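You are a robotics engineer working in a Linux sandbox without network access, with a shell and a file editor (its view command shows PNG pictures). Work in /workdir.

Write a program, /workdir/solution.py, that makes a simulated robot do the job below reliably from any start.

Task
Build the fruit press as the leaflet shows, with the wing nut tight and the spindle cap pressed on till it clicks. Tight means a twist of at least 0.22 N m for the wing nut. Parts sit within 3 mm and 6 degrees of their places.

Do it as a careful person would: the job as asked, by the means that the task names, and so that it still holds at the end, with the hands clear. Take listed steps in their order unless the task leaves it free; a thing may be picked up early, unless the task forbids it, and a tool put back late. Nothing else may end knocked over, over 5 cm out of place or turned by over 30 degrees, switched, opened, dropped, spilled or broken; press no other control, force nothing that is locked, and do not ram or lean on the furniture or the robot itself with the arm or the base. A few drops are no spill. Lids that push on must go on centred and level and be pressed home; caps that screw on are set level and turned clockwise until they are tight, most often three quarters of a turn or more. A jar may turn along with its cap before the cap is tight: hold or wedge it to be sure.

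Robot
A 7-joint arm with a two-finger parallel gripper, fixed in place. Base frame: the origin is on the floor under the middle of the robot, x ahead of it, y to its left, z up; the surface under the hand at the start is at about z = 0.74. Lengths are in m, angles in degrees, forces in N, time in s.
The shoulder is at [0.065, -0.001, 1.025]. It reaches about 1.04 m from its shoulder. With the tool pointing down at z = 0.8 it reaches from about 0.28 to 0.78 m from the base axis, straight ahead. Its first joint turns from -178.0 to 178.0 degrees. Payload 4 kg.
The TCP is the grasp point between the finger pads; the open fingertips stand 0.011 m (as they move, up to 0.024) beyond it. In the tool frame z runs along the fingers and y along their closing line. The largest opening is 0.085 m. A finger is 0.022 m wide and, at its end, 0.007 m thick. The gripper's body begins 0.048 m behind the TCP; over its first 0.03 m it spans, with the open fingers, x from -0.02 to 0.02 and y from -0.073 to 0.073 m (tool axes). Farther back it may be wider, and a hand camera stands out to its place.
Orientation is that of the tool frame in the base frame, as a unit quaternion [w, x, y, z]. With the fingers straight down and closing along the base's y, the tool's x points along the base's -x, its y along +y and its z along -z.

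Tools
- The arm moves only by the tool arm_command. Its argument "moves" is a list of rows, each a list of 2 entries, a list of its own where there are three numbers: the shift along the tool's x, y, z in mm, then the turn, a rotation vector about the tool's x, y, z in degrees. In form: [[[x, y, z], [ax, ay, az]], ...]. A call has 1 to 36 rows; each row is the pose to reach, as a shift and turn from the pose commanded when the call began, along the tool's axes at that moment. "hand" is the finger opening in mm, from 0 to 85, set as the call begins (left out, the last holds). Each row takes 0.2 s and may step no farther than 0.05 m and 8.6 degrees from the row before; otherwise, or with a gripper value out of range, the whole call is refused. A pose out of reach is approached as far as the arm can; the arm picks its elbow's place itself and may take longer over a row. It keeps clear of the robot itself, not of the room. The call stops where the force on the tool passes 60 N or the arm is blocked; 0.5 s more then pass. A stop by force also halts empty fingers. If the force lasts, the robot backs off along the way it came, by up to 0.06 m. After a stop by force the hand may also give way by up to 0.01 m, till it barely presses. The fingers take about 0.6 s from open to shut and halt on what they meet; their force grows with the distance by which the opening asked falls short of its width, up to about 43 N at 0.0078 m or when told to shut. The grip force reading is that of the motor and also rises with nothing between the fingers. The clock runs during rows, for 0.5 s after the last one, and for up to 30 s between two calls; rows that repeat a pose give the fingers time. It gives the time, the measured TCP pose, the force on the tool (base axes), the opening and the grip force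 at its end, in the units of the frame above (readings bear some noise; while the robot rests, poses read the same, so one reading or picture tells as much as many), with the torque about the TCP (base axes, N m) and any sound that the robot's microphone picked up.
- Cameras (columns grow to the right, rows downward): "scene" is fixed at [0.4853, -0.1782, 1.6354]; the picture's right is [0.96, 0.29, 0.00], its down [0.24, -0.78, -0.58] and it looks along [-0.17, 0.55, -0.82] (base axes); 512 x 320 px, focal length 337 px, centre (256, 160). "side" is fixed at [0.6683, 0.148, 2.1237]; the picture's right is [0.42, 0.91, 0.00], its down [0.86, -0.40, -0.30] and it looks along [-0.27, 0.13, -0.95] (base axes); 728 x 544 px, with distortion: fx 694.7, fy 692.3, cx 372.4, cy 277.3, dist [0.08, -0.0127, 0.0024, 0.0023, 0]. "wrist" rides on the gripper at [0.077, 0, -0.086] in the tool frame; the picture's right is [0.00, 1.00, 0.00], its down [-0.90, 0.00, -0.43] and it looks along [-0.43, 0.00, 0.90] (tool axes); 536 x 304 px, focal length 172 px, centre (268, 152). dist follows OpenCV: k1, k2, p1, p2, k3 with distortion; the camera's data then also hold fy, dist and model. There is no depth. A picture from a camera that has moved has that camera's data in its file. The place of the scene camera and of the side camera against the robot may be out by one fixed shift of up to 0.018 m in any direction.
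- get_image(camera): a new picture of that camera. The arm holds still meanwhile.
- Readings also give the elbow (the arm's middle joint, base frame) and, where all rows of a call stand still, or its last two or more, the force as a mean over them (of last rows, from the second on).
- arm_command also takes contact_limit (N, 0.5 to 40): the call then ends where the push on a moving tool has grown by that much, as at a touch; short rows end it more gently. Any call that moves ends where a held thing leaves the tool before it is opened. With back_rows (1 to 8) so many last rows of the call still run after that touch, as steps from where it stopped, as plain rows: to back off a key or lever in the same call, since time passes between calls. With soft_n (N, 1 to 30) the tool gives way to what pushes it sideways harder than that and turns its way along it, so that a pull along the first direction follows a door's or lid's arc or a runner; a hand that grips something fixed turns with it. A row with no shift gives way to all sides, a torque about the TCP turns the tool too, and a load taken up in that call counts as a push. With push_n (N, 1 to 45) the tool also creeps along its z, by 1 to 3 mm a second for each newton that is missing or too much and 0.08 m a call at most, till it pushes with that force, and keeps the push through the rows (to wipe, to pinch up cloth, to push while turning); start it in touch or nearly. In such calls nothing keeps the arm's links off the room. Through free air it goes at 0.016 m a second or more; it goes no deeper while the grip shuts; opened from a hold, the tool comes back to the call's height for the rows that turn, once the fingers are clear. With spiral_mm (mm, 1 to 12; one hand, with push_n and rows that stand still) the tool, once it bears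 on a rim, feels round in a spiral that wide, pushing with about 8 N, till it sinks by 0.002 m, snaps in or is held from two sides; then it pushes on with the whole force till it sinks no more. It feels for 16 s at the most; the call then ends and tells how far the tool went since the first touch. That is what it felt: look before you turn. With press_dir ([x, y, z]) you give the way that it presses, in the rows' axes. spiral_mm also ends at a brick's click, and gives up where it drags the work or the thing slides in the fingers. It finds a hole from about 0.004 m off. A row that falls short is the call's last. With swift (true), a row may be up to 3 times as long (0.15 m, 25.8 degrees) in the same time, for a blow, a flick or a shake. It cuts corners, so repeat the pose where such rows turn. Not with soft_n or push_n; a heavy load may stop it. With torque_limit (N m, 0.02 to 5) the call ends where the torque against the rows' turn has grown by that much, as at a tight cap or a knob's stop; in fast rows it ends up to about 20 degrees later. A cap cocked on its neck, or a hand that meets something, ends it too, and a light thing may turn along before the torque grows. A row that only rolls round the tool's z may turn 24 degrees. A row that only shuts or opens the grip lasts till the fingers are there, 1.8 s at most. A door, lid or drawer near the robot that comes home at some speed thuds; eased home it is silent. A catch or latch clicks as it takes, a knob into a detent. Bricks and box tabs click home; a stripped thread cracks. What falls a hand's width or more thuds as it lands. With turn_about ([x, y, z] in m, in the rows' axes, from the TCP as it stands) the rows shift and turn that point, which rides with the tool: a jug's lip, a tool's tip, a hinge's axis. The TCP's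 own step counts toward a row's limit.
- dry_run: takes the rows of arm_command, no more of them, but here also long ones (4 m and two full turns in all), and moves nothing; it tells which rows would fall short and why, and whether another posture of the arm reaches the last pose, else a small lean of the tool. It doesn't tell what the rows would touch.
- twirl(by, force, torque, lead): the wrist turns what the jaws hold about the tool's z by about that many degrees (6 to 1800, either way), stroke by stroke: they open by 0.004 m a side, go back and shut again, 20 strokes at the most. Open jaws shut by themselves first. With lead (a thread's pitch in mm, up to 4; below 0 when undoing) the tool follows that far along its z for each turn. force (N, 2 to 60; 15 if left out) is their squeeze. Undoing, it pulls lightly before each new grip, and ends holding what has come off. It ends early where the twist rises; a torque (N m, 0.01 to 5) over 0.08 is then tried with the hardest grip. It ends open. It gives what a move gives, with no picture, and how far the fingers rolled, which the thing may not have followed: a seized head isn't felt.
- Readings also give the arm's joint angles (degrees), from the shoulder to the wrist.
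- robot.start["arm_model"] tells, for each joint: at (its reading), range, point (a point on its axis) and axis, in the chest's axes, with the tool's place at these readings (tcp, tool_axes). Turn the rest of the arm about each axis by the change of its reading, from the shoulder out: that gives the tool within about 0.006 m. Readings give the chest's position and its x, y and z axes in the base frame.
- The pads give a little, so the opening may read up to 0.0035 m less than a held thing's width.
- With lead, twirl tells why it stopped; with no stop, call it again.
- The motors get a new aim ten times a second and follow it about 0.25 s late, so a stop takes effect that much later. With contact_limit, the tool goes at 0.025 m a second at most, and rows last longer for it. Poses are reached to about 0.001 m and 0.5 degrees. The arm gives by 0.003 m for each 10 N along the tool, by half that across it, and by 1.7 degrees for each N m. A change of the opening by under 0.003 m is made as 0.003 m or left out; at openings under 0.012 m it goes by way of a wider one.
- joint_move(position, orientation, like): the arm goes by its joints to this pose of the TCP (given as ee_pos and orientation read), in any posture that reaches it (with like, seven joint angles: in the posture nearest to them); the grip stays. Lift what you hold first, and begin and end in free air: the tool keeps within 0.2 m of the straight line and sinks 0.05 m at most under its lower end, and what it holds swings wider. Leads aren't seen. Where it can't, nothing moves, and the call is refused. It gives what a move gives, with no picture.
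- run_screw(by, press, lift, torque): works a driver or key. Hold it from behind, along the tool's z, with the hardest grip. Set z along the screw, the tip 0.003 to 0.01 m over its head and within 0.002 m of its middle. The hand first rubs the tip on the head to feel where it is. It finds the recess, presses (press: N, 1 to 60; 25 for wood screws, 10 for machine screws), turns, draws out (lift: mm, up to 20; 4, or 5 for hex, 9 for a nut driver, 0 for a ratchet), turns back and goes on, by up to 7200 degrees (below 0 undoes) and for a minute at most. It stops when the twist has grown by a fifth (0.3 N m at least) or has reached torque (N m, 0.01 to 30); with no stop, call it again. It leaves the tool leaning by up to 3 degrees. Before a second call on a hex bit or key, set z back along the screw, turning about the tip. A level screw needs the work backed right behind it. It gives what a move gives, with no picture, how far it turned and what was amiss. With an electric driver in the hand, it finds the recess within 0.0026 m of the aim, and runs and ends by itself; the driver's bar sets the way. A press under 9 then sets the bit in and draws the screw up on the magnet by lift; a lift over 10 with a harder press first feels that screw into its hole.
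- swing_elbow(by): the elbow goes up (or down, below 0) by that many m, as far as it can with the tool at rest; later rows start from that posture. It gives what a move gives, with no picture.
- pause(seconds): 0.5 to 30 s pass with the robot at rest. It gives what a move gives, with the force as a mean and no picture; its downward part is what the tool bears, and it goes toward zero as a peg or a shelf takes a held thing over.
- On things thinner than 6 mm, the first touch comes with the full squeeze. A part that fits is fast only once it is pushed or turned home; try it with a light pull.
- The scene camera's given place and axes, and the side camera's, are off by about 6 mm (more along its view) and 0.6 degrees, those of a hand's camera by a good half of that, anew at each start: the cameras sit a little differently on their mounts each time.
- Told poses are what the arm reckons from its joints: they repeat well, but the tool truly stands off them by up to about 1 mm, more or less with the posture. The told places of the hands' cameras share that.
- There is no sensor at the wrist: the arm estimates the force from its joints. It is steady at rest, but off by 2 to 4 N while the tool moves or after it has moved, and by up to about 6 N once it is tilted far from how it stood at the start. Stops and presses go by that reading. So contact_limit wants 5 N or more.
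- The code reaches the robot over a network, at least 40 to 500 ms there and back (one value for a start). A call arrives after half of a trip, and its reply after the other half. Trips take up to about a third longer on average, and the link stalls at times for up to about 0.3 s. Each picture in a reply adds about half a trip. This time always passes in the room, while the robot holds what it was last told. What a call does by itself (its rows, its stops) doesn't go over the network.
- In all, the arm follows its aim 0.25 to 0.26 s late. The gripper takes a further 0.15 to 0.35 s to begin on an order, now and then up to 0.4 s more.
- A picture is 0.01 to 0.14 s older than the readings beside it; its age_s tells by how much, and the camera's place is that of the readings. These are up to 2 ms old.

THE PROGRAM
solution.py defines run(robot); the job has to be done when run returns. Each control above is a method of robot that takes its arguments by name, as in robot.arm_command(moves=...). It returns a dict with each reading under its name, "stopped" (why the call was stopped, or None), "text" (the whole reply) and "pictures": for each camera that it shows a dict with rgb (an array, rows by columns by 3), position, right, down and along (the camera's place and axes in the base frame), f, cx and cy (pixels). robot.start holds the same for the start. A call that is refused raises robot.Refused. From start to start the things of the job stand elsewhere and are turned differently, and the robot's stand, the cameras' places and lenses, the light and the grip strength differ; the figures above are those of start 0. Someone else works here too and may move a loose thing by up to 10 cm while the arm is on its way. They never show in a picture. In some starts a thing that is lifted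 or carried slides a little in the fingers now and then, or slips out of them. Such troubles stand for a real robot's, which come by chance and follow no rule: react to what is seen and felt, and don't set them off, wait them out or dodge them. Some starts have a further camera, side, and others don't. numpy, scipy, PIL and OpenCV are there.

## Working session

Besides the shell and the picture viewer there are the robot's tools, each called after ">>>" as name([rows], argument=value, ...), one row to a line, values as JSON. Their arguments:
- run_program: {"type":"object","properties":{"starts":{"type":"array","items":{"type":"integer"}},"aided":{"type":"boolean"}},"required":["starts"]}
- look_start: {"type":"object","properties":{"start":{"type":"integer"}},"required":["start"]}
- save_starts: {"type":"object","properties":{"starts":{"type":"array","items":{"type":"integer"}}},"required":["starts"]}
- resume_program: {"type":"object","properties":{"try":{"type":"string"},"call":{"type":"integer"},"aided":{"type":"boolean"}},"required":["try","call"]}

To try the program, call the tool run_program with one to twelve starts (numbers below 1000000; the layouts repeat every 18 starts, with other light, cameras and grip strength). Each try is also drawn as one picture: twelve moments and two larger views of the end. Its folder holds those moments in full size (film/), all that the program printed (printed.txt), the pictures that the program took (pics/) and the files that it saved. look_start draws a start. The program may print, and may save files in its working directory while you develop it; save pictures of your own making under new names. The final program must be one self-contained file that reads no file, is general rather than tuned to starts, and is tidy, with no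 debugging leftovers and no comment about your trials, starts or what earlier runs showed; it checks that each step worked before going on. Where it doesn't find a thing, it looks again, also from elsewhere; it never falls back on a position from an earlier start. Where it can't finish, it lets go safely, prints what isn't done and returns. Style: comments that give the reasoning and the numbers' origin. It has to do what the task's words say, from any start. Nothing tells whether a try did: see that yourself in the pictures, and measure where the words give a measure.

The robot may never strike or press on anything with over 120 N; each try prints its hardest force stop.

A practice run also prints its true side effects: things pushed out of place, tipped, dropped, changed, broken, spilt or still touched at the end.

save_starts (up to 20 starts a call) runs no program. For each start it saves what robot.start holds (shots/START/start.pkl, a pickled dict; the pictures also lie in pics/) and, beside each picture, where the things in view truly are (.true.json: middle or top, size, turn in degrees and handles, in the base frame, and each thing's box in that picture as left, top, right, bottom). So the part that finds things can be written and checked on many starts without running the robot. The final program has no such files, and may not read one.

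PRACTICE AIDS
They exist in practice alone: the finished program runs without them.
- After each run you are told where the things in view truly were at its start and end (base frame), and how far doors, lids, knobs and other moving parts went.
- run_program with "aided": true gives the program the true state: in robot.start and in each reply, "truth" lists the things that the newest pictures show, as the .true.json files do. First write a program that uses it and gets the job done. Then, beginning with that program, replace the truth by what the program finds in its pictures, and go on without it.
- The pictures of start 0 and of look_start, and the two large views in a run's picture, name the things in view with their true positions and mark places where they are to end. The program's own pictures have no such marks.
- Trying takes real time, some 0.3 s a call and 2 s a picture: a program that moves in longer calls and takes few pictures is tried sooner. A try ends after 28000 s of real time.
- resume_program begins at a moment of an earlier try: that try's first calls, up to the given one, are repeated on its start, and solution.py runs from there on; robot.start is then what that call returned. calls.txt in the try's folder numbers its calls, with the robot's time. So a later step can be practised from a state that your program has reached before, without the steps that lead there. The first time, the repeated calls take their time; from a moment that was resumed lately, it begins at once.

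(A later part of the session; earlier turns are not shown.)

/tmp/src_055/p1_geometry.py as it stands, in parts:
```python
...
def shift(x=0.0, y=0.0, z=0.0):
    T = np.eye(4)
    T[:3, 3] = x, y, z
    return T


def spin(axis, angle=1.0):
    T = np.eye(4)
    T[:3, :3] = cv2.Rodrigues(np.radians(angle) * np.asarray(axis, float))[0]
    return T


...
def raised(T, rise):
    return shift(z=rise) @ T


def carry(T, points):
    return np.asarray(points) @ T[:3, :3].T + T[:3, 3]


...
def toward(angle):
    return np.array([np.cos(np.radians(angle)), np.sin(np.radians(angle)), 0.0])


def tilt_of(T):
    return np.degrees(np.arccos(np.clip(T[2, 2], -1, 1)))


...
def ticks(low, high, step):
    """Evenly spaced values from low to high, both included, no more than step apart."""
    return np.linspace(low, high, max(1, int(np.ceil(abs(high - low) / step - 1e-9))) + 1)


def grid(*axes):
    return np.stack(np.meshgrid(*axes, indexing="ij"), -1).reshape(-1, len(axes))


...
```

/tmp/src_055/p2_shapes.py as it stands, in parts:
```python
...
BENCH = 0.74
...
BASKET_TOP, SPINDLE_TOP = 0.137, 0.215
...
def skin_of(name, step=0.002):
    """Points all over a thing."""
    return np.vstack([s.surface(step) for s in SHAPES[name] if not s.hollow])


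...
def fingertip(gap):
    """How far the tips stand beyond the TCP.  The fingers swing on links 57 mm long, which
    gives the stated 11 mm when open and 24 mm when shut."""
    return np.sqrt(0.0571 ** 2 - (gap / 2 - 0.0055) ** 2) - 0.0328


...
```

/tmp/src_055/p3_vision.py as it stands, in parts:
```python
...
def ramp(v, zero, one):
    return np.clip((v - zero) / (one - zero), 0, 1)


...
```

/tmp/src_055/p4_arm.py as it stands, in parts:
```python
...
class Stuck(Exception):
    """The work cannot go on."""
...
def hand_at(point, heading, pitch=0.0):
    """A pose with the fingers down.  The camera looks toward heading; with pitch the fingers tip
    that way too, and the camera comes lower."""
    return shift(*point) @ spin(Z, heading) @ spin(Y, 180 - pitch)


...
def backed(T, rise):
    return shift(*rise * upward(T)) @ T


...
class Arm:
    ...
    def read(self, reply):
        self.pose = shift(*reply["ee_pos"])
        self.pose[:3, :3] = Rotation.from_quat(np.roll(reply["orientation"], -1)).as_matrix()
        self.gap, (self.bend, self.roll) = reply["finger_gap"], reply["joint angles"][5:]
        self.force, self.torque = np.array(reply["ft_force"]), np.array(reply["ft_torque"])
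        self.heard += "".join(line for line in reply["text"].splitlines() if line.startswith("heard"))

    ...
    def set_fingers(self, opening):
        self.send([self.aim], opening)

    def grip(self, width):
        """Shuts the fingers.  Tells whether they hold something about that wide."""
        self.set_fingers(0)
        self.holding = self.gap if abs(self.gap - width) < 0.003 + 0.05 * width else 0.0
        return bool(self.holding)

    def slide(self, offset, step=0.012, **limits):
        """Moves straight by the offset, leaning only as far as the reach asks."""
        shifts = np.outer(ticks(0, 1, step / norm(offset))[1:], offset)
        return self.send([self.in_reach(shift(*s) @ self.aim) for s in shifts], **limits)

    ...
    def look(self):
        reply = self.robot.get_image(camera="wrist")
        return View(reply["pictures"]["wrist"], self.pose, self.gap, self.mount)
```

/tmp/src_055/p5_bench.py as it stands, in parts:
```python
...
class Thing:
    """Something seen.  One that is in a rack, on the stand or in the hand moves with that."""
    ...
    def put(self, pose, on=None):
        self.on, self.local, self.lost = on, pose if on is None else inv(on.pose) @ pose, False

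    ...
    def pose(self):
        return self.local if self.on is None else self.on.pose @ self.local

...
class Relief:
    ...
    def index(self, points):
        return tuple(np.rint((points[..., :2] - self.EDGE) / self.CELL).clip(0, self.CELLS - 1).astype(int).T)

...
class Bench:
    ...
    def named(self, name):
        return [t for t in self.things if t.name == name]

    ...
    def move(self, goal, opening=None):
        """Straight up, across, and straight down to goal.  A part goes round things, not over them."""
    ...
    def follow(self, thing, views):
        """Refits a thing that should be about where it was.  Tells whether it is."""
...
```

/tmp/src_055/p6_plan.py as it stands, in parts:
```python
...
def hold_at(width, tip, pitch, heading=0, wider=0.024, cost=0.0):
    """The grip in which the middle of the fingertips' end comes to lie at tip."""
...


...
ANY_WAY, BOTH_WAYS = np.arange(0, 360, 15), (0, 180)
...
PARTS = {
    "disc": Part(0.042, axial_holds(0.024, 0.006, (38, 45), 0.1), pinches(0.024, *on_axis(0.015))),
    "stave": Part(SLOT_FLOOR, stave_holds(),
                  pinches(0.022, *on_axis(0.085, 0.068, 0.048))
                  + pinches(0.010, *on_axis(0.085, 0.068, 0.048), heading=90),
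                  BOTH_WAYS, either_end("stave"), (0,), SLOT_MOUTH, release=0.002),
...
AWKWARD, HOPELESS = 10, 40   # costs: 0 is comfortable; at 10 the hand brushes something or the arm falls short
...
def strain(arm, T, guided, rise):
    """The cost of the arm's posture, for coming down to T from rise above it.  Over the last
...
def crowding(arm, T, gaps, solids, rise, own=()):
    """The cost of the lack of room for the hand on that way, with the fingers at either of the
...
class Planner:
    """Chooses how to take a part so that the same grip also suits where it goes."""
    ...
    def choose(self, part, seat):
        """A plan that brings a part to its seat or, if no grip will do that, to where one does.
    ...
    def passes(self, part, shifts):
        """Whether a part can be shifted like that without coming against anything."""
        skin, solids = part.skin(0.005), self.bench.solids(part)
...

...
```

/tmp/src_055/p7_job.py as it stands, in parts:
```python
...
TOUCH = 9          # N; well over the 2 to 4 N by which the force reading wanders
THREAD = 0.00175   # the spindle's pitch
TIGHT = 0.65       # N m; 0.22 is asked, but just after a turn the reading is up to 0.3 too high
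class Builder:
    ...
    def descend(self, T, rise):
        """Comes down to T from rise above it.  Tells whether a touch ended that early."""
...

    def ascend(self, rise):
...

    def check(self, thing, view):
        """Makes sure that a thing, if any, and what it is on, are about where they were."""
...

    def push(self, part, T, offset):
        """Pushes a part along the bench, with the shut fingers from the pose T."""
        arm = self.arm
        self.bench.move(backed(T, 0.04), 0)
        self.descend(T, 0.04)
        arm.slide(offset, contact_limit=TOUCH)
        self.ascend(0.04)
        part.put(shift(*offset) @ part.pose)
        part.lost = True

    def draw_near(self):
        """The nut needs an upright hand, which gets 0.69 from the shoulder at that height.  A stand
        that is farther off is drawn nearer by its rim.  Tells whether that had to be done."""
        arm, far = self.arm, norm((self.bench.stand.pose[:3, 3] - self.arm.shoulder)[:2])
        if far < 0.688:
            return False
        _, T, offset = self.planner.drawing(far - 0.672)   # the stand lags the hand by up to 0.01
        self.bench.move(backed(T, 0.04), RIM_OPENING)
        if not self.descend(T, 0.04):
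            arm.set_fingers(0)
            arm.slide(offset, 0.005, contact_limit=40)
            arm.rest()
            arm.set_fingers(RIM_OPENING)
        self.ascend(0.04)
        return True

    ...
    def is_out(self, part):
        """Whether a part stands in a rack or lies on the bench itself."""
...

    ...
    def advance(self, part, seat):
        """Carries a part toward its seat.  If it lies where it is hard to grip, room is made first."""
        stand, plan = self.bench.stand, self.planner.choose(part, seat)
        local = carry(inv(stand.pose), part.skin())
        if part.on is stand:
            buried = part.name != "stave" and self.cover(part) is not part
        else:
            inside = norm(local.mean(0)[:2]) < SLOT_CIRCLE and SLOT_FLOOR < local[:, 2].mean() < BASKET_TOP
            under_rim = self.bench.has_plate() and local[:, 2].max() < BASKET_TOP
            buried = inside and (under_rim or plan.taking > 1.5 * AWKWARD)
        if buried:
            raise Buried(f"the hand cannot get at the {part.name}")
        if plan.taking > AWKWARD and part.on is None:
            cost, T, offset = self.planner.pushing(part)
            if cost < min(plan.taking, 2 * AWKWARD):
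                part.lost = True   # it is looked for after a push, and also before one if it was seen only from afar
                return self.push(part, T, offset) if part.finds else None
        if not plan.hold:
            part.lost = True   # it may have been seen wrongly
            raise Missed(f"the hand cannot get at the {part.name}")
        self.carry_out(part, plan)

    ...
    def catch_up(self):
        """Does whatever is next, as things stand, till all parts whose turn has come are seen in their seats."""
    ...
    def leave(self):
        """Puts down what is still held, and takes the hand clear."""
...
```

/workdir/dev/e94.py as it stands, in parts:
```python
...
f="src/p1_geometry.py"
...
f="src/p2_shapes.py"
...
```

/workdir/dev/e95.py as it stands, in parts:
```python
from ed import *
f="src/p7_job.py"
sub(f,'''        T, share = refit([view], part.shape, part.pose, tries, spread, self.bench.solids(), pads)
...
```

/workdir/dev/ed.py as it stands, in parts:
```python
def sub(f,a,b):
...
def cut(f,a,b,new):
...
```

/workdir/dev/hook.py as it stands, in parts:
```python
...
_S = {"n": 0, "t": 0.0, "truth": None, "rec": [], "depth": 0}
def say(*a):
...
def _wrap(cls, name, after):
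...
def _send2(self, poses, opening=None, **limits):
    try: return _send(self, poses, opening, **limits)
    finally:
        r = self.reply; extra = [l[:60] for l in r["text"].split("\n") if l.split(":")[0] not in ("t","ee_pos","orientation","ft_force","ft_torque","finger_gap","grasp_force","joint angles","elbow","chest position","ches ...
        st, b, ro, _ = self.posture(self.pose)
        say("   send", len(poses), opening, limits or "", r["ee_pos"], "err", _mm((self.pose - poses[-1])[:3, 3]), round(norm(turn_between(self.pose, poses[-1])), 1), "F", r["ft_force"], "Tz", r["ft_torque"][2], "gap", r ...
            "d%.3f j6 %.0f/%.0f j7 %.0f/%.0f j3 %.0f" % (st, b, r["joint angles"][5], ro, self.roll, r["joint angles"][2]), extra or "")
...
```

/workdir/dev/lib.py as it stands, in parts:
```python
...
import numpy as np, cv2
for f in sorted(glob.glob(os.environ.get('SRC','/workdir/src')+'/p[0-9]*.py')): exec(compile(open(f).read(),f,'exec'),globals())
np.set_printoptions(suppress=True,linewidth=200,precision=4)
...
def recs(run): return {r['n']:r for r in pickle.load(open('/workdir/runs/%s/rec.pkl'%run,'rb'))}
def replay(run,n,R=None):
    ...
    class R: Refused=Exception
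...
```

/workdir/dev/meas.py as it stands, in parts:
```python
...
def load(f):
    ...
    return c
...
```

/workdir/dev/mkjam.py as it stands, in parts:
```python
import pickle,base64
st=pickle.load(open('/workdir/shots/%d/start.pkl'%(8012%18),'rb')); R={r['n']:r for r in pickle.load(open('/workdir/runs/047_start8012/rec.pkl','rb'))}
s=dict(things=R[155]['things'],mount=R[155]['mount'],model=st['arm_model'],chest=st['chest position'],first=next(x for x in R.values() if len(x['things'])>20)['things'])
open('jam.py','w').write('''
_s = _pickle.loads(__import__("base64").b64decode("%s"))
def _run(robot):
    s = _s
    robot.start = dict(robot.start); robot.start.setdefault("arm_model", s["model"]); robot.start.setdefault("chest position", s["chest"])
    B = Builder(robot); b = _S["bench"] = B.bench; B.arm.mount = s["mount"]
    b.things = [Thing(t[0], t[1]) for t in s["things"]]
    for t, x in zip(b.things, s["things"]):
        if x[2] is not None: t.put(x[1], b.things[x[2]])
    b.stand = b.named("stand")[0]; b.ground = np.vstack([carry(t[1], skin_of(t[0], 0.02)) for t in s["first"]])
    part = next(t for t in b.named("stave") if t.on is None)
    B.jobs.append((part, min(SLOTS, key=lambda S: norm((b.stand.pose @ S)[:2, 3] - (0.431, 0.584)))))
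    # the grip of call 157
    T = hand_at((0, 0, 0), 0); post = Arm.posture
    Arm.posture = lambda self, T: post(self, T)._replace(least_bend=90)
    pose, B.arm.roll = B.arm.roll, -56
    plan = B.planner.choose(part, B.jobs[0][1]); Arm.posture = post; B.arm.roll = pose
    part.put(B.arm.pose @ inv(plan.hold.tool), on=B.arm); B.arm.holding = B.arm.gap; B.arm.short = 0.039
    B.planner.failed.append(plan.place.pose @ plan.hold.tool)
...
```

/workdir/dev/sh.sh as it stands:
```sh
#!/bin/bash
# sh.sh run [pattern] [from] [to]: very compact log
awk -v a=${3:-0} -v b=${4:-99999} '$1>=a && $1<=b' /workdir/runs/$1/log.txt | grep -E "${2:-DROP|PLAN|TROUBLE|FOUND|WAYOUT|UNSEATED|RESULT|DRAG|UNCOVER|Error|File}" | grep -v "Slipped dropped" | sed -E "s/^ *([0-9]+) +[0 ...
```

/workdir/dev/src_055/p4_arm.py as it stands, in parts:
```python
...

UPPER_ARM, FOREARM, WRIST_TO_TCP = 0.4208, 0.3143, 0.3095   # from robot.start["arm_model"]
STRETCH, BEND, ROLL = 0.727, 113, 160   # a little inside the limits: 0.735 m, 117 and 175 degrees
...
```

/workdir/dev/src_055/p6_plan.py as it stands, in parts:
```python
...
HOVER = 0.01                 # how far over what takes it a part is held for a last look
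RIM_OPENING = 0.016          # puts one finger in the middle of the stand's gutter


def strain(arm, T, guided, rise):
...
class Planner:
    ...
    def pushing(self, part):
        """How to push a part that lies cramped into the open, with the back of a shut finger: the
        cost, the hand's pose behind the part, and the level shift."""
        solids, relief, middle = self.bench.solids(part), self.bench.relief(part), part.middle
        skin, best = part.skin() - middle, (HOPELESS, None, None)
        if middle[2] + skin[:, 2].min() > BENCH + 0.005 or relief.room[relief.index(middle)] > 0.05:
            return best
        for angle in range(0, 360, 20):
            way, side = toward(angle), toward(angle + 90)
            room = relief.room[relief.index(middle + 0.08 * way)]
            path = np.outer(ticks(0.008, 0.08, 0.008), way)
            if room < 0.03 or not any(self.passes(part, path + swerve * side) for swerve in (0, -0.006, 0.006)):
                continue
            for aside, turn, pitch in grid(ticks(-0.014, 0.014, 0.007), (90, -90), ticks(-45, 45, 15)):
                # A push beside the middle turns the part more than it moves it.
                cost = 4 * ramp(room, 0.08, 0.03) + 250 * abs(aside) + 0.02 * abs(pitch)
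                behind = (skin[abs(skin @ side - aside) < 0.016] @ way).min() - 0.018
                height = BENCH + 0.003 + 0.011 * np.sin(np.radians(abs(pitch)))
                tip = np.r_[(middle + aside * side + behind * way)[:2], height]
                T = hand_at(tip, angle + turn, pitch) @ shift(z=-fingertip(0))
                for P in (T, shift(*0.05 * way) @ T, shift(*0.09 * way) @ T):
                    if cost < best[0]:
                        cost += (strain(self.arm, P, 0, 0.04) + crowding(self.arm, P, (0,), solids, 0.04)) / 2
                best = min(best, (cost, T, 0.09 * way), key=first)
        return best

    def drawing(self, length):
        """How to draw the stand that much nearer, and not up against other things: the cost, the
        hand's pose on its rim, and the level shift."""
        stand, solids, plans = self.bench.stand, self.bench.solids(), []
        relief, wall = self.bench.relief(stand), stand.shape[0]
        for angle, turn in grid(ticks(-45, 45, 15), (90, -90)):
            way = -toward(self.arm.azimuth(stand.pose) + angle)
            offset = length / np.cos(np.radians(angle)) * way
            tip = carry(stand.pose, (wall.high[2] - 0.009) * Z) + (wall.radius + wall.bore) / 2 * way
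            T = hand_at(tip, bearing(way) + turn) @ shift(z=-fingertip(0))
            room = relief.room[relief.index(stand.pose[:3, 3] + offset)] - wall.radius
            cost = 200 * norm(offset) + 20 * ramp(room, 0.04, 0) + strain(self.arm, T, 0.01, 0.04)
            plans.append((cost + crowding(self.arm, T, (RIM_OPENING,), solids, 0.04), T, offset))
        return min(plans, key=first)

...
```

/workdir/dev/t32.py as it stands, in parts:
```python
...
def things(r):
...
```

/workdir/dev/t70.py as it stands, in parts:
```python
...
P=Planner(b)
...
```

```bash
cd /workdir/dev; cat > e70.py <<'E'
from ed import *
p6='src/'+[f for f in __import__('os').listdir('/workdir/src') if f.startswith('p6')][0]
sub(p6,'''RIM_OPENING = 0.016          # puts one finger in the middle of the stand's gutter
''','''RIM_OPENING = 0.016          # puts one finger in the middle of the stand's gutter
HANDLE = hold_at(0.010, (SPINDLE_TOP - 0.014) * Z, 0, wider=0.014)   # the spindle's end, over the nut's hub
''')
sub(p6,'''    def drawing(self, length):''','''    def carrying(self, part):
        """How to carry the stand away from a part that it cramps: the cost, the hand's pose in the
        stand's frame, and the level shift."""
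        arm, stand, best = self.arm, self.bench.stand, (HOPELESS, None, None)
        relief, solids, radius = self.bench.relief(stand), self.bench.solids(), stand.shape[0].radius
        middle, skin = stand.pose[:3, 3], part.skin()

        def gap(point):
            return norm((skin - point)[:, :2], axis=1).min() - radius

        def awkwardness(tool):
            T = stand.pose @ tool
            return strain(arm, T, 0.015, 0.03) + crowding(arm, T, (HANDLE.width + 0.004, HANDLE.opening), solids, 0.03)

        if gap(middle) > 0.045:
            return best
        tool = min((spin(Z, a) @ HANDLE.tool for a in ANY_WAY), key=awkwardness)
        for offset in (reach * toward(a) for reach in ticks(0.04, 0.12, 0.02) for a in ANY_WAY):
            far, room = norm((middle + offset - arm.shoulder)[:2]), relief.room[relief.index(middle + offset)] - radius
            # It has to stay where the hand can stand upright over it.
            cost = 4 + 40 * norm(offset) + 500 * max(0, far - 0.675, 0.5 - far)
            cost += AWKWARD * (ramp(gap(middle + offset), 0.07, 0.03) + ramp(room, 0.04, 0.01)) + HOPELESS * (room < 0.01)
            if cost < best[0] and self.passes(stand, np.outer(ticks(0, 1, 0.125), offset)):
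                best = cost, tool, offset
        return best

    def drawing(self, length):''')
sub('src/p7_job.py','''    def draw_near(self):''','''    def carry_stand(self, tool, offset):
        """Carries the stand by the spindle's end, so low that a slip would do no harm."""
        arm, stand = self.arm, self.bench.stand
        self.bench.move(raised(stand.pose @ tool, 0.03), HANDLE.opening)
        self.check(stand, arm.look())
        if not self.descend(stand.pose @ tool, 0.03) and arm.grip(HANDLE.width):
            start, stand.lost = arm.aim, True   # it is looked for if it slips on the way
            arm.slide(0.008 * Z, 0.004)
            arm.slide(offset, 0.005, contact_limit=TOUCH)
            arm.slide(-0.008 * Z, 0.004)
            stand.put(shift(*(arm.aim - start)[:2, 3]) @ stand.pose)
        arm.set_fingers(HANDLE.opening)
        self.ascend(0.03)
        self.check(stand, arm.look())

    def make_room(self, part, limit):
        """Pushes a cramped part into the open, or carries the stand away from it, if that costs
        less than limit.  Tells whether it does."""
        pushing, carrying = self.planner.pushing(part), self.planner.carrying(part)
        if carrying[0] < min(limit, pushing[0]):
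            self.carry_stand(*carrying[1:])
        elif pushing[0] < limit:
            part.lost = True   # it is looked for after a push, and also before one if it was seen only from afar
            if part.finds:
                self.push(part, *pushing[1:])
        return min(pushing[0], carrying[0]) < limit

    def draw_near(self):''')
cut('src/p7_job.py','''        if plan.taking > AWKWARD and part.on is None:
''','''        if not plan.hold:''','''        if plan.taking > AWKWARD and self.is_out(part) and self.make_room(part, min(plan.taking, 2 * AWKWARD)):
            return
''')
sub(p6,'''        if middle[2] + skin[:, 2].min() > BENCH + 0.005 or relief.room[relief.index(middle)] > 0.05:''','''        if part.on or relief.room[relief.index(middle)] > 0.05:''')
E
python3 e70.py; cat >> hook.py <<'E'
def _carrying(self, out, part, first, before=None):
    if first: return _time.process_time()
    say("CARRYPLAN", part.name, round(out[0], 1), out[2], "%.1fs" % (_time.process_time() - before))
_wrap(Planner, "carrying", _carrying)
_wrap(Builder, "carry_stand", lambda self, out, *a, first, before=None: first and say("DRAG stand"))
E
cat >> t70.py <<'E'
v,b=replay(run,n,R); b.stand.put(shift(0.08,-0.005,0)@b.stand.pose); cap=b.named('cap')[0]; P=Planner(b)
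t0=time.time(); c=P.carrying(cap); print(c,time.time()-t0)
E
python3 t70.py | tail -5
cat > mkcap.py <<'E'
import pickle,base64,numpy as np
st=pickle.load(open('/workdir/shots/%d/start.pkl'%(9006%18),'rb')); R={r['n']:r for r in pickle.load(open('/workdir/runs/056_start9006/rec.pkl','rb'))}
s=dict(things=R[311]['things'],mount=R[311]['mount'],model=st['arm_model'],chest=st['chest position'],first=next(x for x in R.values() if len(x['things'])>20)['things'])
open('cap.py','w').write('''
_s = _pickle.loads(__import__("base64").b64decode("%s"))
def _run(robot):
    s = _s
    robot.start = dict(robot.start); robot.start.setdefault("arm_model", s["model"]); robot.start.setdefault("chest position", s["chest"])
    B = Builder(robot); b = _S["bench"] = B.bench; B.arm.mount = s["mount"]
    b.things = [Thing(t[0], t[1]) for t in s["things"]]
    for t, x in zip(b.things, s["things"]):
        if x[2] is not None: t.put(x[1], b.things[x[2]])
    b.stand = b.named("stand")[0]; b.ground = np.vstack([carry(t[1], skin_of(t[0], 0.02)) for t in s["first"]])
    b.stand.put(shift(0.08, -0.005) @ b.stand.pose)
    v = B.arm.look(); b.follow(b.stand, [v]); b.follow(b.named("nut")[0], [v])
    B.jobs.append((b.named("cap")[0], shift(z=PARTS["cap"].low)))
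    try: B.catch_up(); print("ok")
    except Stuck as e: print(e)
    B.leave()
'''%base64.b64encode(pickle.dumps(s)).decode())
E
python3 mkcap.py; cd ..; ./mk.sh dev/hook.py dev/cap.py
```

```text
       [ 0.    ,  0.    ,  0.    ,  1.    ]]), array([ 0.0156, -0.0886,  0.    ])) 0.7781350612640381
(np.float64(7.199999999999999), array([[-0.7071, -0.7071,  0.    , -0.    ],
       [-0.7071,  0.7071,  0.    , -0.    ],
       [-0.    ,  0.    , -1.    ,  0.2253],
       [ 0.    ,  0.    ,  0.    ,  1.    ]]), array([-0.0773,  0.0207,  0.    ])) 0.22303009033203125
2376 solution.py
```

>>> resume_program(try="055_start9006", call=342)

```text
start 9006: the program ran to its end; ended at 1176 s after 183 calls; force stops 0; side effects: none; picture: runs/057_start9006/film.png
truly, at the start (base frame, m): press stand middle [0.329, 0.562, 0.847], turned -122.0 degrees; drain disc middle [0.147, 0.473, 0.752], turned -73.0 degrees; pressing plate middle [0.717, 0.301, 0.782], turned 105.0 degrees; basket hoop middle [0.052, 0.759, 0.748], turned 79.0 degrees; pressing block middle [0.489, 0.422, 0.75], turned -123.0 degrees; thrust collar middle [0.36, 0.21, 0.745], turned -136.0 degrees; oak stave middle [0.216, 0.702, 0.793], turned -43.0 degrees; oak stave middle [0.582, 0.344, 0.793], turned -57.0 degrees; oak stave middle [0.126, 0.605, 0.793], turned -43.0 degrees; oak stave middle [0.471, 0.272, 0.793], turned -57.0 degrees; oak stave middle [0.619, 0.368, 0.793], turned -57.0 degrees; oak stave middle [0.156, 0.637, 0.793], turned -43.0 degrees; oak stave middle [0.508, 0.296, 0.793], turned -57.0 degrees; oak stave middle [0.066, 0.54, 0.793], turned -43.0 degrees; oak stave middle [0.186, 0.669, 0.793], turned -43.0 degrees; oak stave middle [0.545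, 0.32, 0.793], turned -57.0 degrees
truly, at the end (base frame, m): press stand middle [0.388, 0.573, 0.847], turned -102.0 degrees; drain disc middle [0.401, 0.571, 0.794], turned -84.0 degrees; pressing plate middle [0.401, 0.569, 0.848], turned 153.0 degrees; basket hoop middle [0.402, 0.57, 0.873], turned 69.0 degrees; pressing block middle [0.401, 0.57, 0.901], turned -102.0 degrees; thrust collar middle [0.401, 0.571, 0.916], turned 169.0 degrees; oak stave middle [0.413, 0.627, 0.829], turned -12.0 degrees; oak stave middle [0.457, 0.589, 0.83], turned -72.0 degrees; oak stave middle [0.344, 0.582, 0.829], turned -101.0 degrees; oak stave middle [0.419, 0.515, 0.829], turned 18.0 degrees; oak stave middle [0.439, 0.613, 0.829], turned -42.0 degrees; oak stave middle [0.358, 0.607, 0.83], turned 48.0 degrees; oak stave middle [0.445, 0.531, 0.829], turned -131.0 degrees; oak stave middle [0.362, 0.527, 0.829], turned -42.0 degrees; oak stave middle [0.382, 0.625, 0.829], turned 19.0 degrees; oak stave middle [0.458, 0.558, 0.829], turned -102.0 degrees
ok
t 1176
```

```bash
cd /workdir; W=190 dev/sh.sh 057_start9006 "." 0 22 | head -50; W=170 dev/sh.sh 057_start9006 "PLAN|TROUBLE|FOUND|DRAG|snap" 22
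```

```text
1 follow stand True share .65 ([.2 -.0 .0] [-.0 .0 .0]) [.4197 .5499 .8475] 
1 follow nut True share .46 ([.1 .6 .1] [-.0 -.0 -49.4]) [.4202 .5501 .9346] 
1 PLAN cap none
1 DRAGPLAN cap 40 1.0s
1 CARRYPLAN cap 7.2 [-.0773 .0207 . ] .2s
1 DRAG stand
2 send 9 .024 [.4196 .5506 .9951] err [-.1 .7 -.2] .2 F [.2 .0 1.8] Tz -.13 gap .0236 
3 follow stand True share .63 ([-.3 .2 -.0] [-.0 .0 3.8]) [.42 .55 .8475] 
4 send 7 - CL9 [.4198 .5505 .9649] err [-.1 .5 -.4] .1 F [-.5 .6 2.4] Tz -.07 gap .0236 
5 send 1 0 [.4202 .5504 .9654] err [.3 .4 .1] .1 F [.5 .2 1.8] Tz -.09 gap .0118 
6 send 2 - [.4203 .5505 .9654] err [.4 .5 -7.9] .2 F [.1 .8 -13.3] Tz -.08 gap .0118 
7 send 16 - CL9 [.4138 .5568 .9682] err [71.1 -13.9 -5.1] 1.3 F [4.4 5.5 -7.3] Tz -.19 gap .0118 ['stopped in row 5: the force on the tool changed by as much a']
8 send 2 - [.4138 .5572 .968] err [.0 .4 7.8] .4 F [4.7 5.9 2.0] Tz -.23 gap .0118 
9 send 1 .024 [.4138 .5572 .9682] err [.0 .4 8.0] .5 F [-.4 -.1 1.5] Tz -.18 gap .0239 
10 send 3 - [.4098 .5545 .9915] err [-3.8 -2.4 1.3] .5 F [1.2 1.3 .6] Tz -.17 gap .0239 
11 follow stand True share .57 ([-1.1 .1 -.0] [-.0 .0 .4]) [.4144 .5578 .8475] 
11 PLAN cap none
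11 DRAGPLAN cap 40 1.0s
11 CARRYPLAN cap 7.2 [-.0773 .0207 . ] .2s
11 DRAG stand
12 send 6 .024 [.411 .555 .9967] err [-3.4 -2.7 1.4] .4 F [-.1 .5 .9] Tz -.04 gap .0239 
13 follow stand True share .58 ([-.3 .1 -.0] [-.0 .0 .3]) [.4146 .558 .8475] 
14 send 7 - CL9 [.4115 .5549 .9664] err [-3.1 -3.1 1.1] .5 F [-.5 -.1 2.9] Tz .04 gap .0239 
15 send 1 0 [.4124 .5544 .9668] err [-2.2 -3.6 1.5] .6 F [.9 -.8 2.1] Tz -.11 gap .0118 
16 send 2 - [.4124 .5546 .9668] err [-2.2 -3.4 -6.5] .9 F [2.8 1.4 -8.0] Tz -.18 gap .0118 
17 send 16 - CL9 [.399 .5634 .9694] err [61.7 -15.3 -3.9] .9 F [5.9 8.5 -1.9] Tz -.1 gap .011 ['stopped in row 6: the force on the tool changed by as much a']
18 send 2 - [.4009 .5637 .9687] err [1.9 .3 7.3] .5 F [7.8 8.9 6.0] Tz -.14 gap .011 
19 send 1 .024 [.4015 .5638 .9685] err [2.5 .4 7.1] .4 F [-1.1 1.0 .5] Tz -.1 gap .0239 
20 send 3 - [.3954 .5606 .9923] err [-3.2 -3.0 .9] .1 F [.5 1.5 -.9] Tz -.2 gap .0239 
21 follow stand True share .44 ([-7.3 1.7 -.0] [.0 -.0 -4.8]) [.4039 .5691 .8475] 
21 PLAN cap cost 27.5/24.3 pitch -60 w 21 slant 60 [.52 .571 .75 ] -> bench [.348 .386 .74 ] tilt 0 8.9s
21 DRAGPLAN cap 36.7 (0 ([.539 .597 .767]) ([-.0156 -.0886 . ])) 1.5s
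21 CARRYPLAN cap 6.4 [-.058 .0155 . ] .2s
21 DRAG stand
22 send 6 .024 [.4009 .5662 .9968] err [-3.0 -2.8 1.5] .6 F [1.0 1.3 .0] Tz -.09 gap .0239 
31 TROUBLE Missed the stand is not where it should be
42 stand FOUND [.3916 .5708 .8475] 0 (- -)
42 PLAN cap cost 27.9/24.3 pitch -60 w 21 slant 60 [.52 .571 .75 ] -> bench [.294 .405 .74 ] tilt 0 8.9s
42 DRAGPLAN cap 40 1.4s
42 CARRYPLAN cap 6.4 [-.058 .0155 . ] .2s
42 DRAG stand
52 TROUBLE Missed the stand is not where it should be
63 stand FOUND [.3918 .5711 .8475] 0 (- -)
63 PLAN cap cost 27.2/23.5 pitch -60 w 21 slant 60 [.52 .571 .75 ] -> bench [.348 .386 .74 ] tilt 0 8.8s
63 DRAGPLAN cap 40 1.4s
63 CARRYPLAN cap 6.4 [-.058 .0155 . ] .2s
63 DRAG stand
73 TROUBLE Missed the stand is not where it should be
84 stand FOUND [.3951 .573 .8475] 0 (- -)
84 PLAN cap cost 35.6/33.9 pitch 10 w 21 slant 10 [.52 .571 .75 ] -> bench [.431 .388 .74 ] tilt 0 8.0s
84 DRAGPLAN cap 40 1.3s
84 CARRYPLAN cap 6.7 [-.06 . . ] .2s
84 DRAG stand
94 PLAN cap cost 17.4/14.2 pitch -60 w 21 slant 60 [.52 .571 .75 ] -> bench [.348 .386 .74 ] tilt 0 9.1s
94 DRAGPLAN cap 34.3 (0 ([.539 .597 .767]) ([-.0156 -.0886 . ])) 1.3s
94 CARRYPLAN cap 6.4 [-.058 .0155 . ] .2s
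94 DRAG stand
104 TROUBLE Missed the stand is not where it should be
115 stand FOUND [.3885 .5727 .8475] 0 (- -)
115 PLAN cap cost 15.1/12.0 pitch -60 w 21 slant 60 [.52 .571 .75 ] -> bench [.348 .386 .74 ] tilt 0 9.7s
115 DRAGPLAN cap 33.4 (0 ([.539 .597 .767]) ([-.0156 -.0886 . ])) 1.4s
115 CARRYPLAN cap 6.4 [-.052 .03 . ] .2s
115 DRAG stand
125 PLAN cap cost 9.7/6.5 pitch -60 w 21 slant 60 [.52 .571 .75 ] -> bench [.348 .386 .74 ] tilt 0 9.6s
130 TROUBLE Missed the cap could not be gripped
148 cap FOUND [.5198 .5712 .75 ] 0 (- -)
148 PLAN cap cost 12.5/8.8 pitch -60 w 21 slant 60 [.52 .571 .75 ] -> bench [.348 .386 .74 ] tilt 0 10.0s
158 PLAN cap cost 1.1/1.0 pitch 0 w 21 slant 0 [.348 .386 .75 ] -> stand [.401 .57 .946] tilt 0 .8s
176 send 2 - [.4011 .5692 .9711] err [-.2 -.3 6.1] .2 F [-2.3 -2.9 9.8] Tz -.01 gap .0209 ['heard: snap']
```

```bash
cd /workdir/dev; cat > e71.py <<'E'
from ed import *
cut('src/p7_job.py','''            start, stand.lost = arm.aim, True''','''        arm.set_fingers(HANDLE.opening)''','''            start, stand.lost = arm.pose, True   # it is looked for if it slips on the way
            # The arm gives under the weight, so it goes on till the hand has really risen.
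            for _ in range(8):
                if (arm.pose - start)[2, 3] < 0.004:
                    arm.slide(0.006 * Z, 0.003)
            arm.slide(offset, 0.005, contact_limit=1.5 * TOUCH)
            arm.slide((start - arm.aim)[2, 3] * Z, 0.003)
            stand.put(shift(*(arm.pose - start)[:2, 3]) @ stand.pose)
''')
E
python3 e71.py; cd ..; ./mk.sh dev/hook.py dev/cap.py
```

```text
2379 solution.py
```

>>> resume_program(try="055_start9006", call=342)

```text
start 9006: the program ran to its end; ended at 1384 s after 263 calls; force stops 0; side effects: none; picture: runs/058_start9006/film.png
truly, at the start (base frame, m): press stand middle [0.329, 0.562, 0.847], turned -122.0 degrees; drain disc middle [0.147, 0.473, 0.752], turned -73.0 degrees; pressing plate middle [0.717, 0.301, 0.782], turned 105.0 degrees; basket hoop middle [0.052, 0.759, 0.748], turned 79.0 degrees; pressing block middle [0.489, 0.422, 0.75], turned -123.0 degrees; thrust collar middle [0.36, 0.21, 0.745], turned -136.0 degrees; oak stave middle [0.216, 0.702, 0.793], turned -43.0 degrees; oak stave middle [0.582, 0.344, 0.793], turned -57.0 degrees; oak stave middle [0.126, 0.605, 0.793], turned -43.0 degrees; oak stave middle [0.471, 0.272, 0.793], turned -57.0 degrees; oak stave middle [0.619, 0.368, 0.793], turned -57.0 degrees; oak stave middle [0.156, 0.637, 0.793], turned -43.0 degrees; oak stave middle [0.508, 0.296, 0.793], turned -57.0 degrees; oak stave middle [0.066, 0.54, 0.793], turned -43.0 degrees; oak stave middle [0.186, 0.669, 0.793], turned -43.0 degrees; oak stave middle [0.545, 0.32, 0.793], turned -57.0 degrees
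truly, at the end (base frame, m): press stand middle [0.372, 0.579, 0.847], turned -91.0 degrees; pressing plate middle [0.386, 0.579, 0.848], turned 164.0 degrees; basket hoop middle [0.386, 0.578, 0.873], turned 80.0 degrees; pressing block middle [0.386, 0.579, 0.901], turned -91.0 degrees; thrust collar middle [0.386, 0.58, 0.916], turned 180.0 degrees; oak stave middle [0.386, 0.637, 0.829], turned 0.0 degrees; oak stave middle [0.436, 0.608, 0.829], turned -61.0 degrees; oak stave middle [0.327, 0.58, 0.829], turned -91.0 degrees; oak stave middle [0.414, 0.529, 0.829], turned 29.0 degrees; oak stave middle [0.415, 0.629, 0.83], turned -31.0 degrees; oak stave middle [0.335, 0.609, 0.829], turned 59.0 degrees; oak stave middle [0.435, 0.549, 0.829], turned -121.0 degrees; oak stave middle [0.356, 0.53, 0.83], turned -31.0 degrees; oak stave middle [0.357, 0.629, 0.83], turned 29.0 degrees; oak stave middle [0.443, 0.579, 0.829], turned -91.0 degrees; oak stave middle [0.335, 0.551, 0.829], turned -62.0 degrees
ok
t 1384
```

```bash
cd /workdir; W=170 dev/sh.sh 058_start9006 "." 0 22 | head -36; W=170 dev/sh.sh 058_start9006 "PLAN|TROUBLE|FOUND|DRAG|snap" 22
```

```text
1 follow stand True share .63 ([.2 -.1 .0] [.0 -.0 -.0]) [.4196 .5499 .8475] 
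1 follow nut True share .42 ([.2 .5 .1] [-.0 -.0 -49.2]) [.4201 .55 .9346] 
1 PLAN cap none
1 DRAGPLAN cap 40 1.0s
1 CARRYPLAN cap 7.2 [-.0773 .0207 . ] .2s
1 DRAG stand
2 send 9 .024 [.4195 .5507 .9952] err [-.1 .8 -.1] .3 F [-.1 -.1 .9] Tz -.17 gap .0236 
3 follow stand True share .6 ([.0 .2 -.0] [-.0 .0 .7]) [.4198 .5498 .8475] 
4 send 7 - CL9 [.4199 .5501 .965] err [.1 .3 -.3] .1 F [.3 1.7 1.6] Tz .1 gap .0236 
5 send 1 0 [.4201 .5501 .9652] err [.3 .3 -.1] .1 F [.6 1.2 1.8] Tz .1 gap .0118 
6 send 2 - [.4202 .5501 .9652] err [.4 .3 -6.1] .3 F [.2 1.5 -10.1] Tz .09 gap .0118 
7 send 2 - [.4203 .5502 .9655] err [.5 .4 -11.8] .5 F [.7 2.3 -12.8] Tz .07 gap .0118 
8 send 2 - [.4201 .5501 .9703] err [.3 .3 -13.0] .7 F [.2 1.2 -14.0] Tz -.14 gap .0118 
9 TROUBLE Slipped a part has slipped
9 send 16 - CL13.5 [.3954 .5572 .9847] err [52.9 -13.3 1.4] .2 F [-.2 1.0 1.2] Tz -.15 gap .0 ['stopped in row 6: the held thing left the tool; the commande']
10 send 1 .006 [.3954 .5573 .9844] err [.0 .1 -.3] .2 F [-.3 1.6 2.0] Tz -.12 gap .0061 
10 stand ... [.4079 .5572 .8475] 0 
11 send 2 - [.3947 .5568 1.0143] err [-.7 -.4 .2] .2 F [.9 1.1 1.7] Tz -.12 gap .0061 
12 send 18 .085 [.0327 .603 1.0139] err [-.1 .5 -.2] .3 F [-.1 .9 .9] Tz -.08 gap .0847 
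14 send 7 .085 [.2565 .5464 1.0142] err [.4 .0 .1] .2 F [-1.5 1.5 .2] Tz -.17 gap .0847 
16 send 7 .085 [.4422 .4101 1.0137] err [.1 -.6 -.4] .4 F [-1.2 -.2 1.7] Tz -.24 gap .0847 
18 send 7 .085 [.5638 .2144 1.0141] err [.0 -.7 -.0] .2 F [-1.4 1.3 1.1] Tz -.14 gap .0847 
20 send 7 .085 [.6029 -.0122 1.0144] err [-.4 -.5 .3] .1 F [.2 2.1 .8] Tz -.17 gap .0847 
21 stand FOUND [.405 .5618 .8475] 0 (- -)
21 cap ... [.5203 .5714 .75 ] 0 
22 send 18 .085 [.4605 .5646 .9993] err [-.1 -.4 -.7] .1 F [.6 1.2 1.2] Tz -.1 gap .0847 
37 cap FOUND [.5196 .5714 .75 ] 0 (- -)
37 PLAN cap none
37 DRAGPLAN cap 40 .9s
37 CARRYPLAN cap 7.2 [-.0773 .0207 . ] .2s
37 DRAG stand
46 TROUBLE Slipped a part has slipped
57 stand FOUND [.4044 .5611 .8475] 0 (- -)
73 cap FOUND [.5195 .5715 .75 ] 0 (- -)
73 PLAN cap none
73 DRAGPLAN cap 40 1.0s
73 CARRYPLAN cap 7.2 [-.0773 .0207 . ] .2s
73 DRAG stand
83 TROUBLE Slipped a part has slipped
94 stand FOUND [.4015 .5623 .8475] 0 (- -)
110 cap FOUND [.5185 .5712 .7539] 21 (- -)
110 PLAN cap none
110 DRAGPLAN cap 40 1.0s
110 CARRYPLAN cap 7.2 [-.0773 .0207 . ] .2s
110 DRAG stand
119 TROUBLE Slipped a part has slipped
130 stand FOUND [.4006 .5639 .8475] 0 (- -)
146 cap FOUND [.5196 .5712 .75 ] 0 (- -)
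146 PLAN cap none
146 DRAGPLAN cap 40 1.0s
146 CARRYPLAN cap 7.2 [-.0773 .0207 . ] .2s
146 DRAG stand
156 TROUBLE Slipped a part has slipped
167 stand FOUND [.3995 .5647 .8475] 0 (- -)
183 cap FOUND [.5162 .5716 .7581] 44 (- -)
183 PLAN cap none
183 DRAGPLAN cap 40 1.0s
183 CARRYPLAN cap 7.2 [-.0773 .0207 . ] .2s
183 DRAG stand
193 TROUBLE Slipped a part has slipped
204 stand FOUND [.4001 .5666 .8475] 0 (- -)
220 cap FOUND [.5198 .5711 .75 ] 0 (- -)
220 PLAN cap none
220 DRAGPLAN cap 40 1.0s
220 CARRYPLAN cap 7.2 [-.0773 .0207 . ] .2s
220 DRAG stand
237 TROUBLE Missed the stand is not where it should be
248 stand FOUND [.3712 .5789 .8475] 0 (- -)
248 PLAN cap cost 4.2/4.0 pitch 20 w 21 slant 20 [.52 .571 .75 ] -> stand [.385 .579 .946] tilt 0 .8s
256 send 6 - CL9 [.387 .5775 .9734] err [-1.0 1.1 1.4] .2 F [-2.4 .7 5.0] Tz -.13 gap .0209 ['heard: snap' 'stops so far: 1']
```

```bash
cd /workdir/dev; cat > e72.py <<'E'
from ed import *
p6='src/'+[f for f in __import__('os').listdir('/workdir/src') if f.startswith('p6')][0]
sub(p6,'''HANDLE = hold_at(0.010, (SPINDLE_TOP - 0.014) * Z, 0, wider=0.014)   # the spindle's end, over the nut's hub
''','')
cut(p6,'''    def carrying(self, part):''','''    def drawing(self, length):''','''    def shoving(self, part):
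        """The same for pushing the stand away from a part that it cramps.  The shut fingers' edge
        bears on its rim, and the hand leans back from the basket."""
        arm, stand, best = self.arm, self.bench.stand, (HOPELESS, None, None)
        relief, solids, others = self.bench.relief(stand), self.bench.solids(), self.bench.solids(stand)
        middle, radius, skin = stand.pose[:3, 3], stand.shape[0].radius, part.skin()

        def gap(point):
            return norm((skin - point)[:, :2], axis=1).min() - radius

        def unease(offset):
            far, room = norm((middle + offset - arm.shoulder)[:2]), relief.room[relief.index(middle + offset)] - radius
            cost = 3 + 40 * norm(offset) + 500 * max(0, far - 0.675, 0.5 - far)   # the nut needs an upright hand
            return cost + AWKWARD * ramp(gap(middle + offset), 0.07, 0.02) + np.interp(room, (0, 0.01, 0.04), (40, 6, 0))

        for angle in ANY_WAY if gap(middle) < 0.045 else ():
            offset = min(np.outer(ticks(0.04, 0.12, 0.02), toward(angle)), key=unease)
            if unease(offset) > min(best[0], 2 * AWKWARD) or not self.passes(stand, np.outer(ticks(0, 1, 0.1), offset)):
                continue
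            tip = middle - (radius + 0.018) * toward(angle) + 0.04 * Z
            for side, pitch in grid((1, -1), ticks(0, 40, 10)):
                T = hand_at(tip, angle + 90 - 90 * side, side * pitch) @ shift(z=-fingertip(0))
                cost = unease(offset) + sum(strain(arm, P, 0, 0.04) + crowding(arm, P, (0,), around, 0.04)
                                            for P, around in ((T, solids), (shift(*offset) @ T, others))) / 2
                best = min(best, (cost, T, offset + 0.007 * toward(angle)), key=first)
        return best

''')
cut('src/p7_job.py','''    def push(self, part, T, offset):''','''    def draw_near(self):''','''    def push(self, thing, T, offset):
        """Pushes a part or the stand along the bench, with the shut fingers from the pose T."""
        arm = self.arm
        self.bench.move(backed(T, 0.04), 0)
        blocked = self.descend(T, 0.04)
        arm.slide(offset, contact_limit=HEAVY if thing is self.bench.stand and not blocked else TOUCH)
        arm.slide(-0.008 * offset / norm(offset))   # or the fingers would drag it up
        self.ascend(0.04)
        thing.put(shift(*offset) @ thing.pose)
        thing.lost = True

    def make_room(self, part, limit):
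        """Pushes a cramped part into the open, or the stand away from it, if that costs less than
        limit.  Tells whether it does."""
        pushing, shoving = self.planner.pushing(part), self.planner.shoving(part)
        if shoving[0] < min(limit, pushing[0]):
            self.push(self.bench.stand, *shoving[1:])
        elif pushing[0] < limit and part.finds:
            self.push(part, *pushing[1:])
        elif pushing[0] < limit:
            part.lost = True   # it was seen only from afar, so it is looked for first
        return min(pushing[0], shoving[0]) < limit

''')
sub('src/p7_job.py','''            arm.slide(offset, 0.005, contact_limit=40)''','''            arm.slide(offset, 0.005, contact_limit=HEAVY)''')
sub('src/p7_job.py','''THREAD = ''','''HEAVY = 40         # N; well over what it takes to slide the stand
THREAD = ''')
E
python3 e72.py; sed -i 's/"carrying"/"shoving"/; s/CARRYPLAN/SHOVEPLAN/; /carry_stand/d; s/round(out\[0\], 1), out\[2\], "%.1fs"/round(out[0], 1), out[2], "" if out[1] is None else round(180 - tilt_of(out[1])), "%.1fs"/' hook.py
cat > t72.py <<'E'
from lib import *
run='056_start9006'; R=recs(run)
v,b=replay(run,311,R); b.stand.put(shift(0.08,-0.005,0)@b.stand.pose); cap=b.named('cap')[0]; P=Planner(b)
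t0=time.time(); c=P.shoving(cap); print(c,180-tilt_of(c[1]),time.time()-t0)
cap.put(shift(*(b.stand.pose[:3,3]-c[2]*0+(cap.pose[:3,3]-b.stand.pose[:3,3])))); b.stand.put(shift(*c[2])@b.stand.pose)
pl=P.choose(cap,shift(z=PARTS['cap'].low)); print(pl.cost,pl.taking)
E
python3 t72.py
python3 - <<'E'
s=open('mkcap.py').read()
s=s.replace("    try: B.catch_up()","    look = B.arm.look\n    def capped():\n        if _S['n'] > 45: raise Stuck('capped')\n        return look()\n    B.arm.look = capped\n    try: B.catch_up()")
open('mkcap.py','w').write(s)
E
python3 mkcap.py; cd ..; ./mk.sh dev/hook.py dev/cap.py
```

```text
(np.float64(6.556238077185457), array([[ 0.8138, -0.5   , -0.2962,  0.5222],
       [-0.4698, -0.866 ,  0.171 ,  0.4909],
       [-0.342 ,  0.    , -0.9397,  0.8026],
       [ 0.    ,  0.    ,  0.    ,  1.    ]]), array([-0.0753,  0.0435,  0.    ])) 20.0 0.7884805202484131
1.6055155356902542 1.53125000000001
2367 solution.py
```

>>> resume_program(try="055_start9006", call=342)

```text
start 9006: the program ran to its end; ended at 815 s after 31 calls; force stops 0; side effects: none; picture: runs/059_start9006/film.png
truly, at the start (base frame, m): press stand middle [0.329, 0.562, 0.847], turned -122.0 degrees; drain disc middle [0.147, 0.473, 0.752], turned -73.0 degrees; pressing plate middle [0.717, 0.301, 0.782], turned 105.0 degrees; basket hoop middle [0.052, 0.759, 0.748], turned 79.0 degrees; pressing block middle [0.489, 0.422, 0.75], turned -123.0 degrees; thrust collar middle [0.36, 0.21, 0.745], turned -136.0 degrees; oak stave middle [0.216, 0.702, 0.793], turned -43.0 degrees; oak stave middle [0.582, 0.344, 0.793], turned -57.0 degrees; oak stave middle [0.126, 0.605, 0.793], turned -43.0 degrees; oak stave middle [0.471, 0.272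, 0.793], turned -57.0 degrees; oak stave middle [0.619, 0.368, 0.793], turned -57.0 degrees; oak stave middle [0.156, 0.637, 0.793], turned -43.0 degrees; oak stave middle [0.508, 0.296, 0.793], turned -57.0 degrees; oak stave middle [0.066, 0.54, 0.793], turned -43.0 degrees; oak stave middle [0.186, 0.669, 0.793], turned -43.0 degrees; oak stave middle [0.545, 0.32, 0.793], turned -57.0 degrees
truly, at the end (base frame, m): press stand middle [0.351, 0.587, 0.847], turned -117.0 degrees; pressing plate middle [0.362, 0.58, 0.848], turned 138.0 degrees; basket hoop middle [0.362, 0.581, 0.872], turned 51.0 degrees; pressing block middle [0.363, 0.581, 0.901], turned -117.0 degrees; thrust collar middle [0.363, 0.582, 0.916], turned 153.0 degrees; oak stave middle [0.389, 0.633, 0.829], turned -27.0 degrees; oak stave middle [0.42, 0.584, 0.829], turned -87.0 degrees; oak stave middle [0.311, 0.607, 0.829], turned -117.0 degrees; oak stave middle [0.411, 0.612, 0.829], turned -57.0 degrees; oak stave middle [0.331, 0.63, 0.829], turned 34.0 degrees; oak stave middle [0.394, 0.532, 0.829], turned -147.0 degrees; oak stave middle [0.314, 0.549, 0.829], turned -57.0 degrees; oak stave middle [0.36, 0.639, 0.829], turned 3.0 degrees; oak stave middle [0.414, 0.555, 0.829], turned -116.0 degrees; oak stave middle [0.304, 0.578, 0.829], turned -87.0 degrees; oak stave middle [0.336, 0.529, 0.829], turned -27.0 degrees
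ok
t 815
```

```bash
cd /workdir; W=170 dev/sh.sh 059_start9006 "." 0 9 | head -36; W=170 dev/sh.sh 059_start9006 "PLAN|TROUBLE|FOUND|DRAG|snap|follow|SEATED" 9
```

```text
1 follow stand True share .63 ([.2 -.1 .0] [.0 -.0 -.0]) [.4196 .5499 .8475] 
1 follow nut True share .45 ([.2 .5 .1] [-.0 -.0 -49.2]) [.4201 .55 .9346] 
1 PLAN cap none
1 DRAGPLAN cap 40 1.1s
1 SHOVEPLAN cap 6.5 [-.0753 .0435 . ] 20 .8s
1 DRAG stand
2 send 19 0 [.5219 .4915 .8424] err [-.1 .7 -.2] .2 F [-.8 .9 1.1] Tz .0 gap .0 
3 send 9 - CL9 [.5221 .4918 .8019] err [.1 1.0 -.7] .3 F [.4 1.1 2.8] Tz -.14 gap .0 
4 send 8 - CL40 [.4605 .5277 .8033] err [13.8 -6.6 .7] 1.4 F [14.6 -6.7 1.0] Tz -.19 gap .0 
5 send 1 - [.4607 .5277 .8031] err [7.1 -2.6 .5] .7 F [9.9 -2.3 .4] Tz -.15 gap .0 
6 send 4 - [.4534 .5306 .8421] err [-.2 .3 -.5] .2 F [-1.8 .0 .2] Tz -.18 gap .0 
6 stand ... [.3325 .6009 .8475] 0 
7 send 36 .085 [.0326 .602 1.0138] err [-.2 -.5 -.3] .1 F [1.0 1.3 1.1] Tz -.02 gap .0851 
9 send 7 .085 [.2557 .5464 1.0142] err [-.4 .0 .1] .1 F [-.4 .4 .9] Tz -.02 gap .0851 
16 stand FOUND [.3491 .5873 .8475] 0 (- -)
16 PLAN cap cost 1.6/1.5 pitch -10 w 21 slant 10 [.52 .571 .75 ] -> stand [.362 .581 .946] tilt 0 1.0s
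18 follow cap True share (.84 .88) ([-.2 -.5 .0] [.0 .0 .0]) [.5201 .5709 .75 ] 
23 follow stand True share .58 ([-.2 .5 .0] [.0 .0 -.2]) [.3622 .5809 .8475] 
24 send 5 - CL9 [.3622 .5789 .9726] err [.0 -.4 1.3] .3 F [-.1 -.4 4.3] Tz -.07 gap .0205 ['heard: snap']
29 follow stand True share .62 ([-.3 .0 .0] [.0 .0 -.1]) [.3624 .5812 .8475] 
29 follow cap True share .91 ([.3 -.0 .4] [-.0 .0 -.0]) [.3624 .5809 .9554] 
29 SEATED cap ([.3 .1 .4] [-.0 .0 30.0])
```

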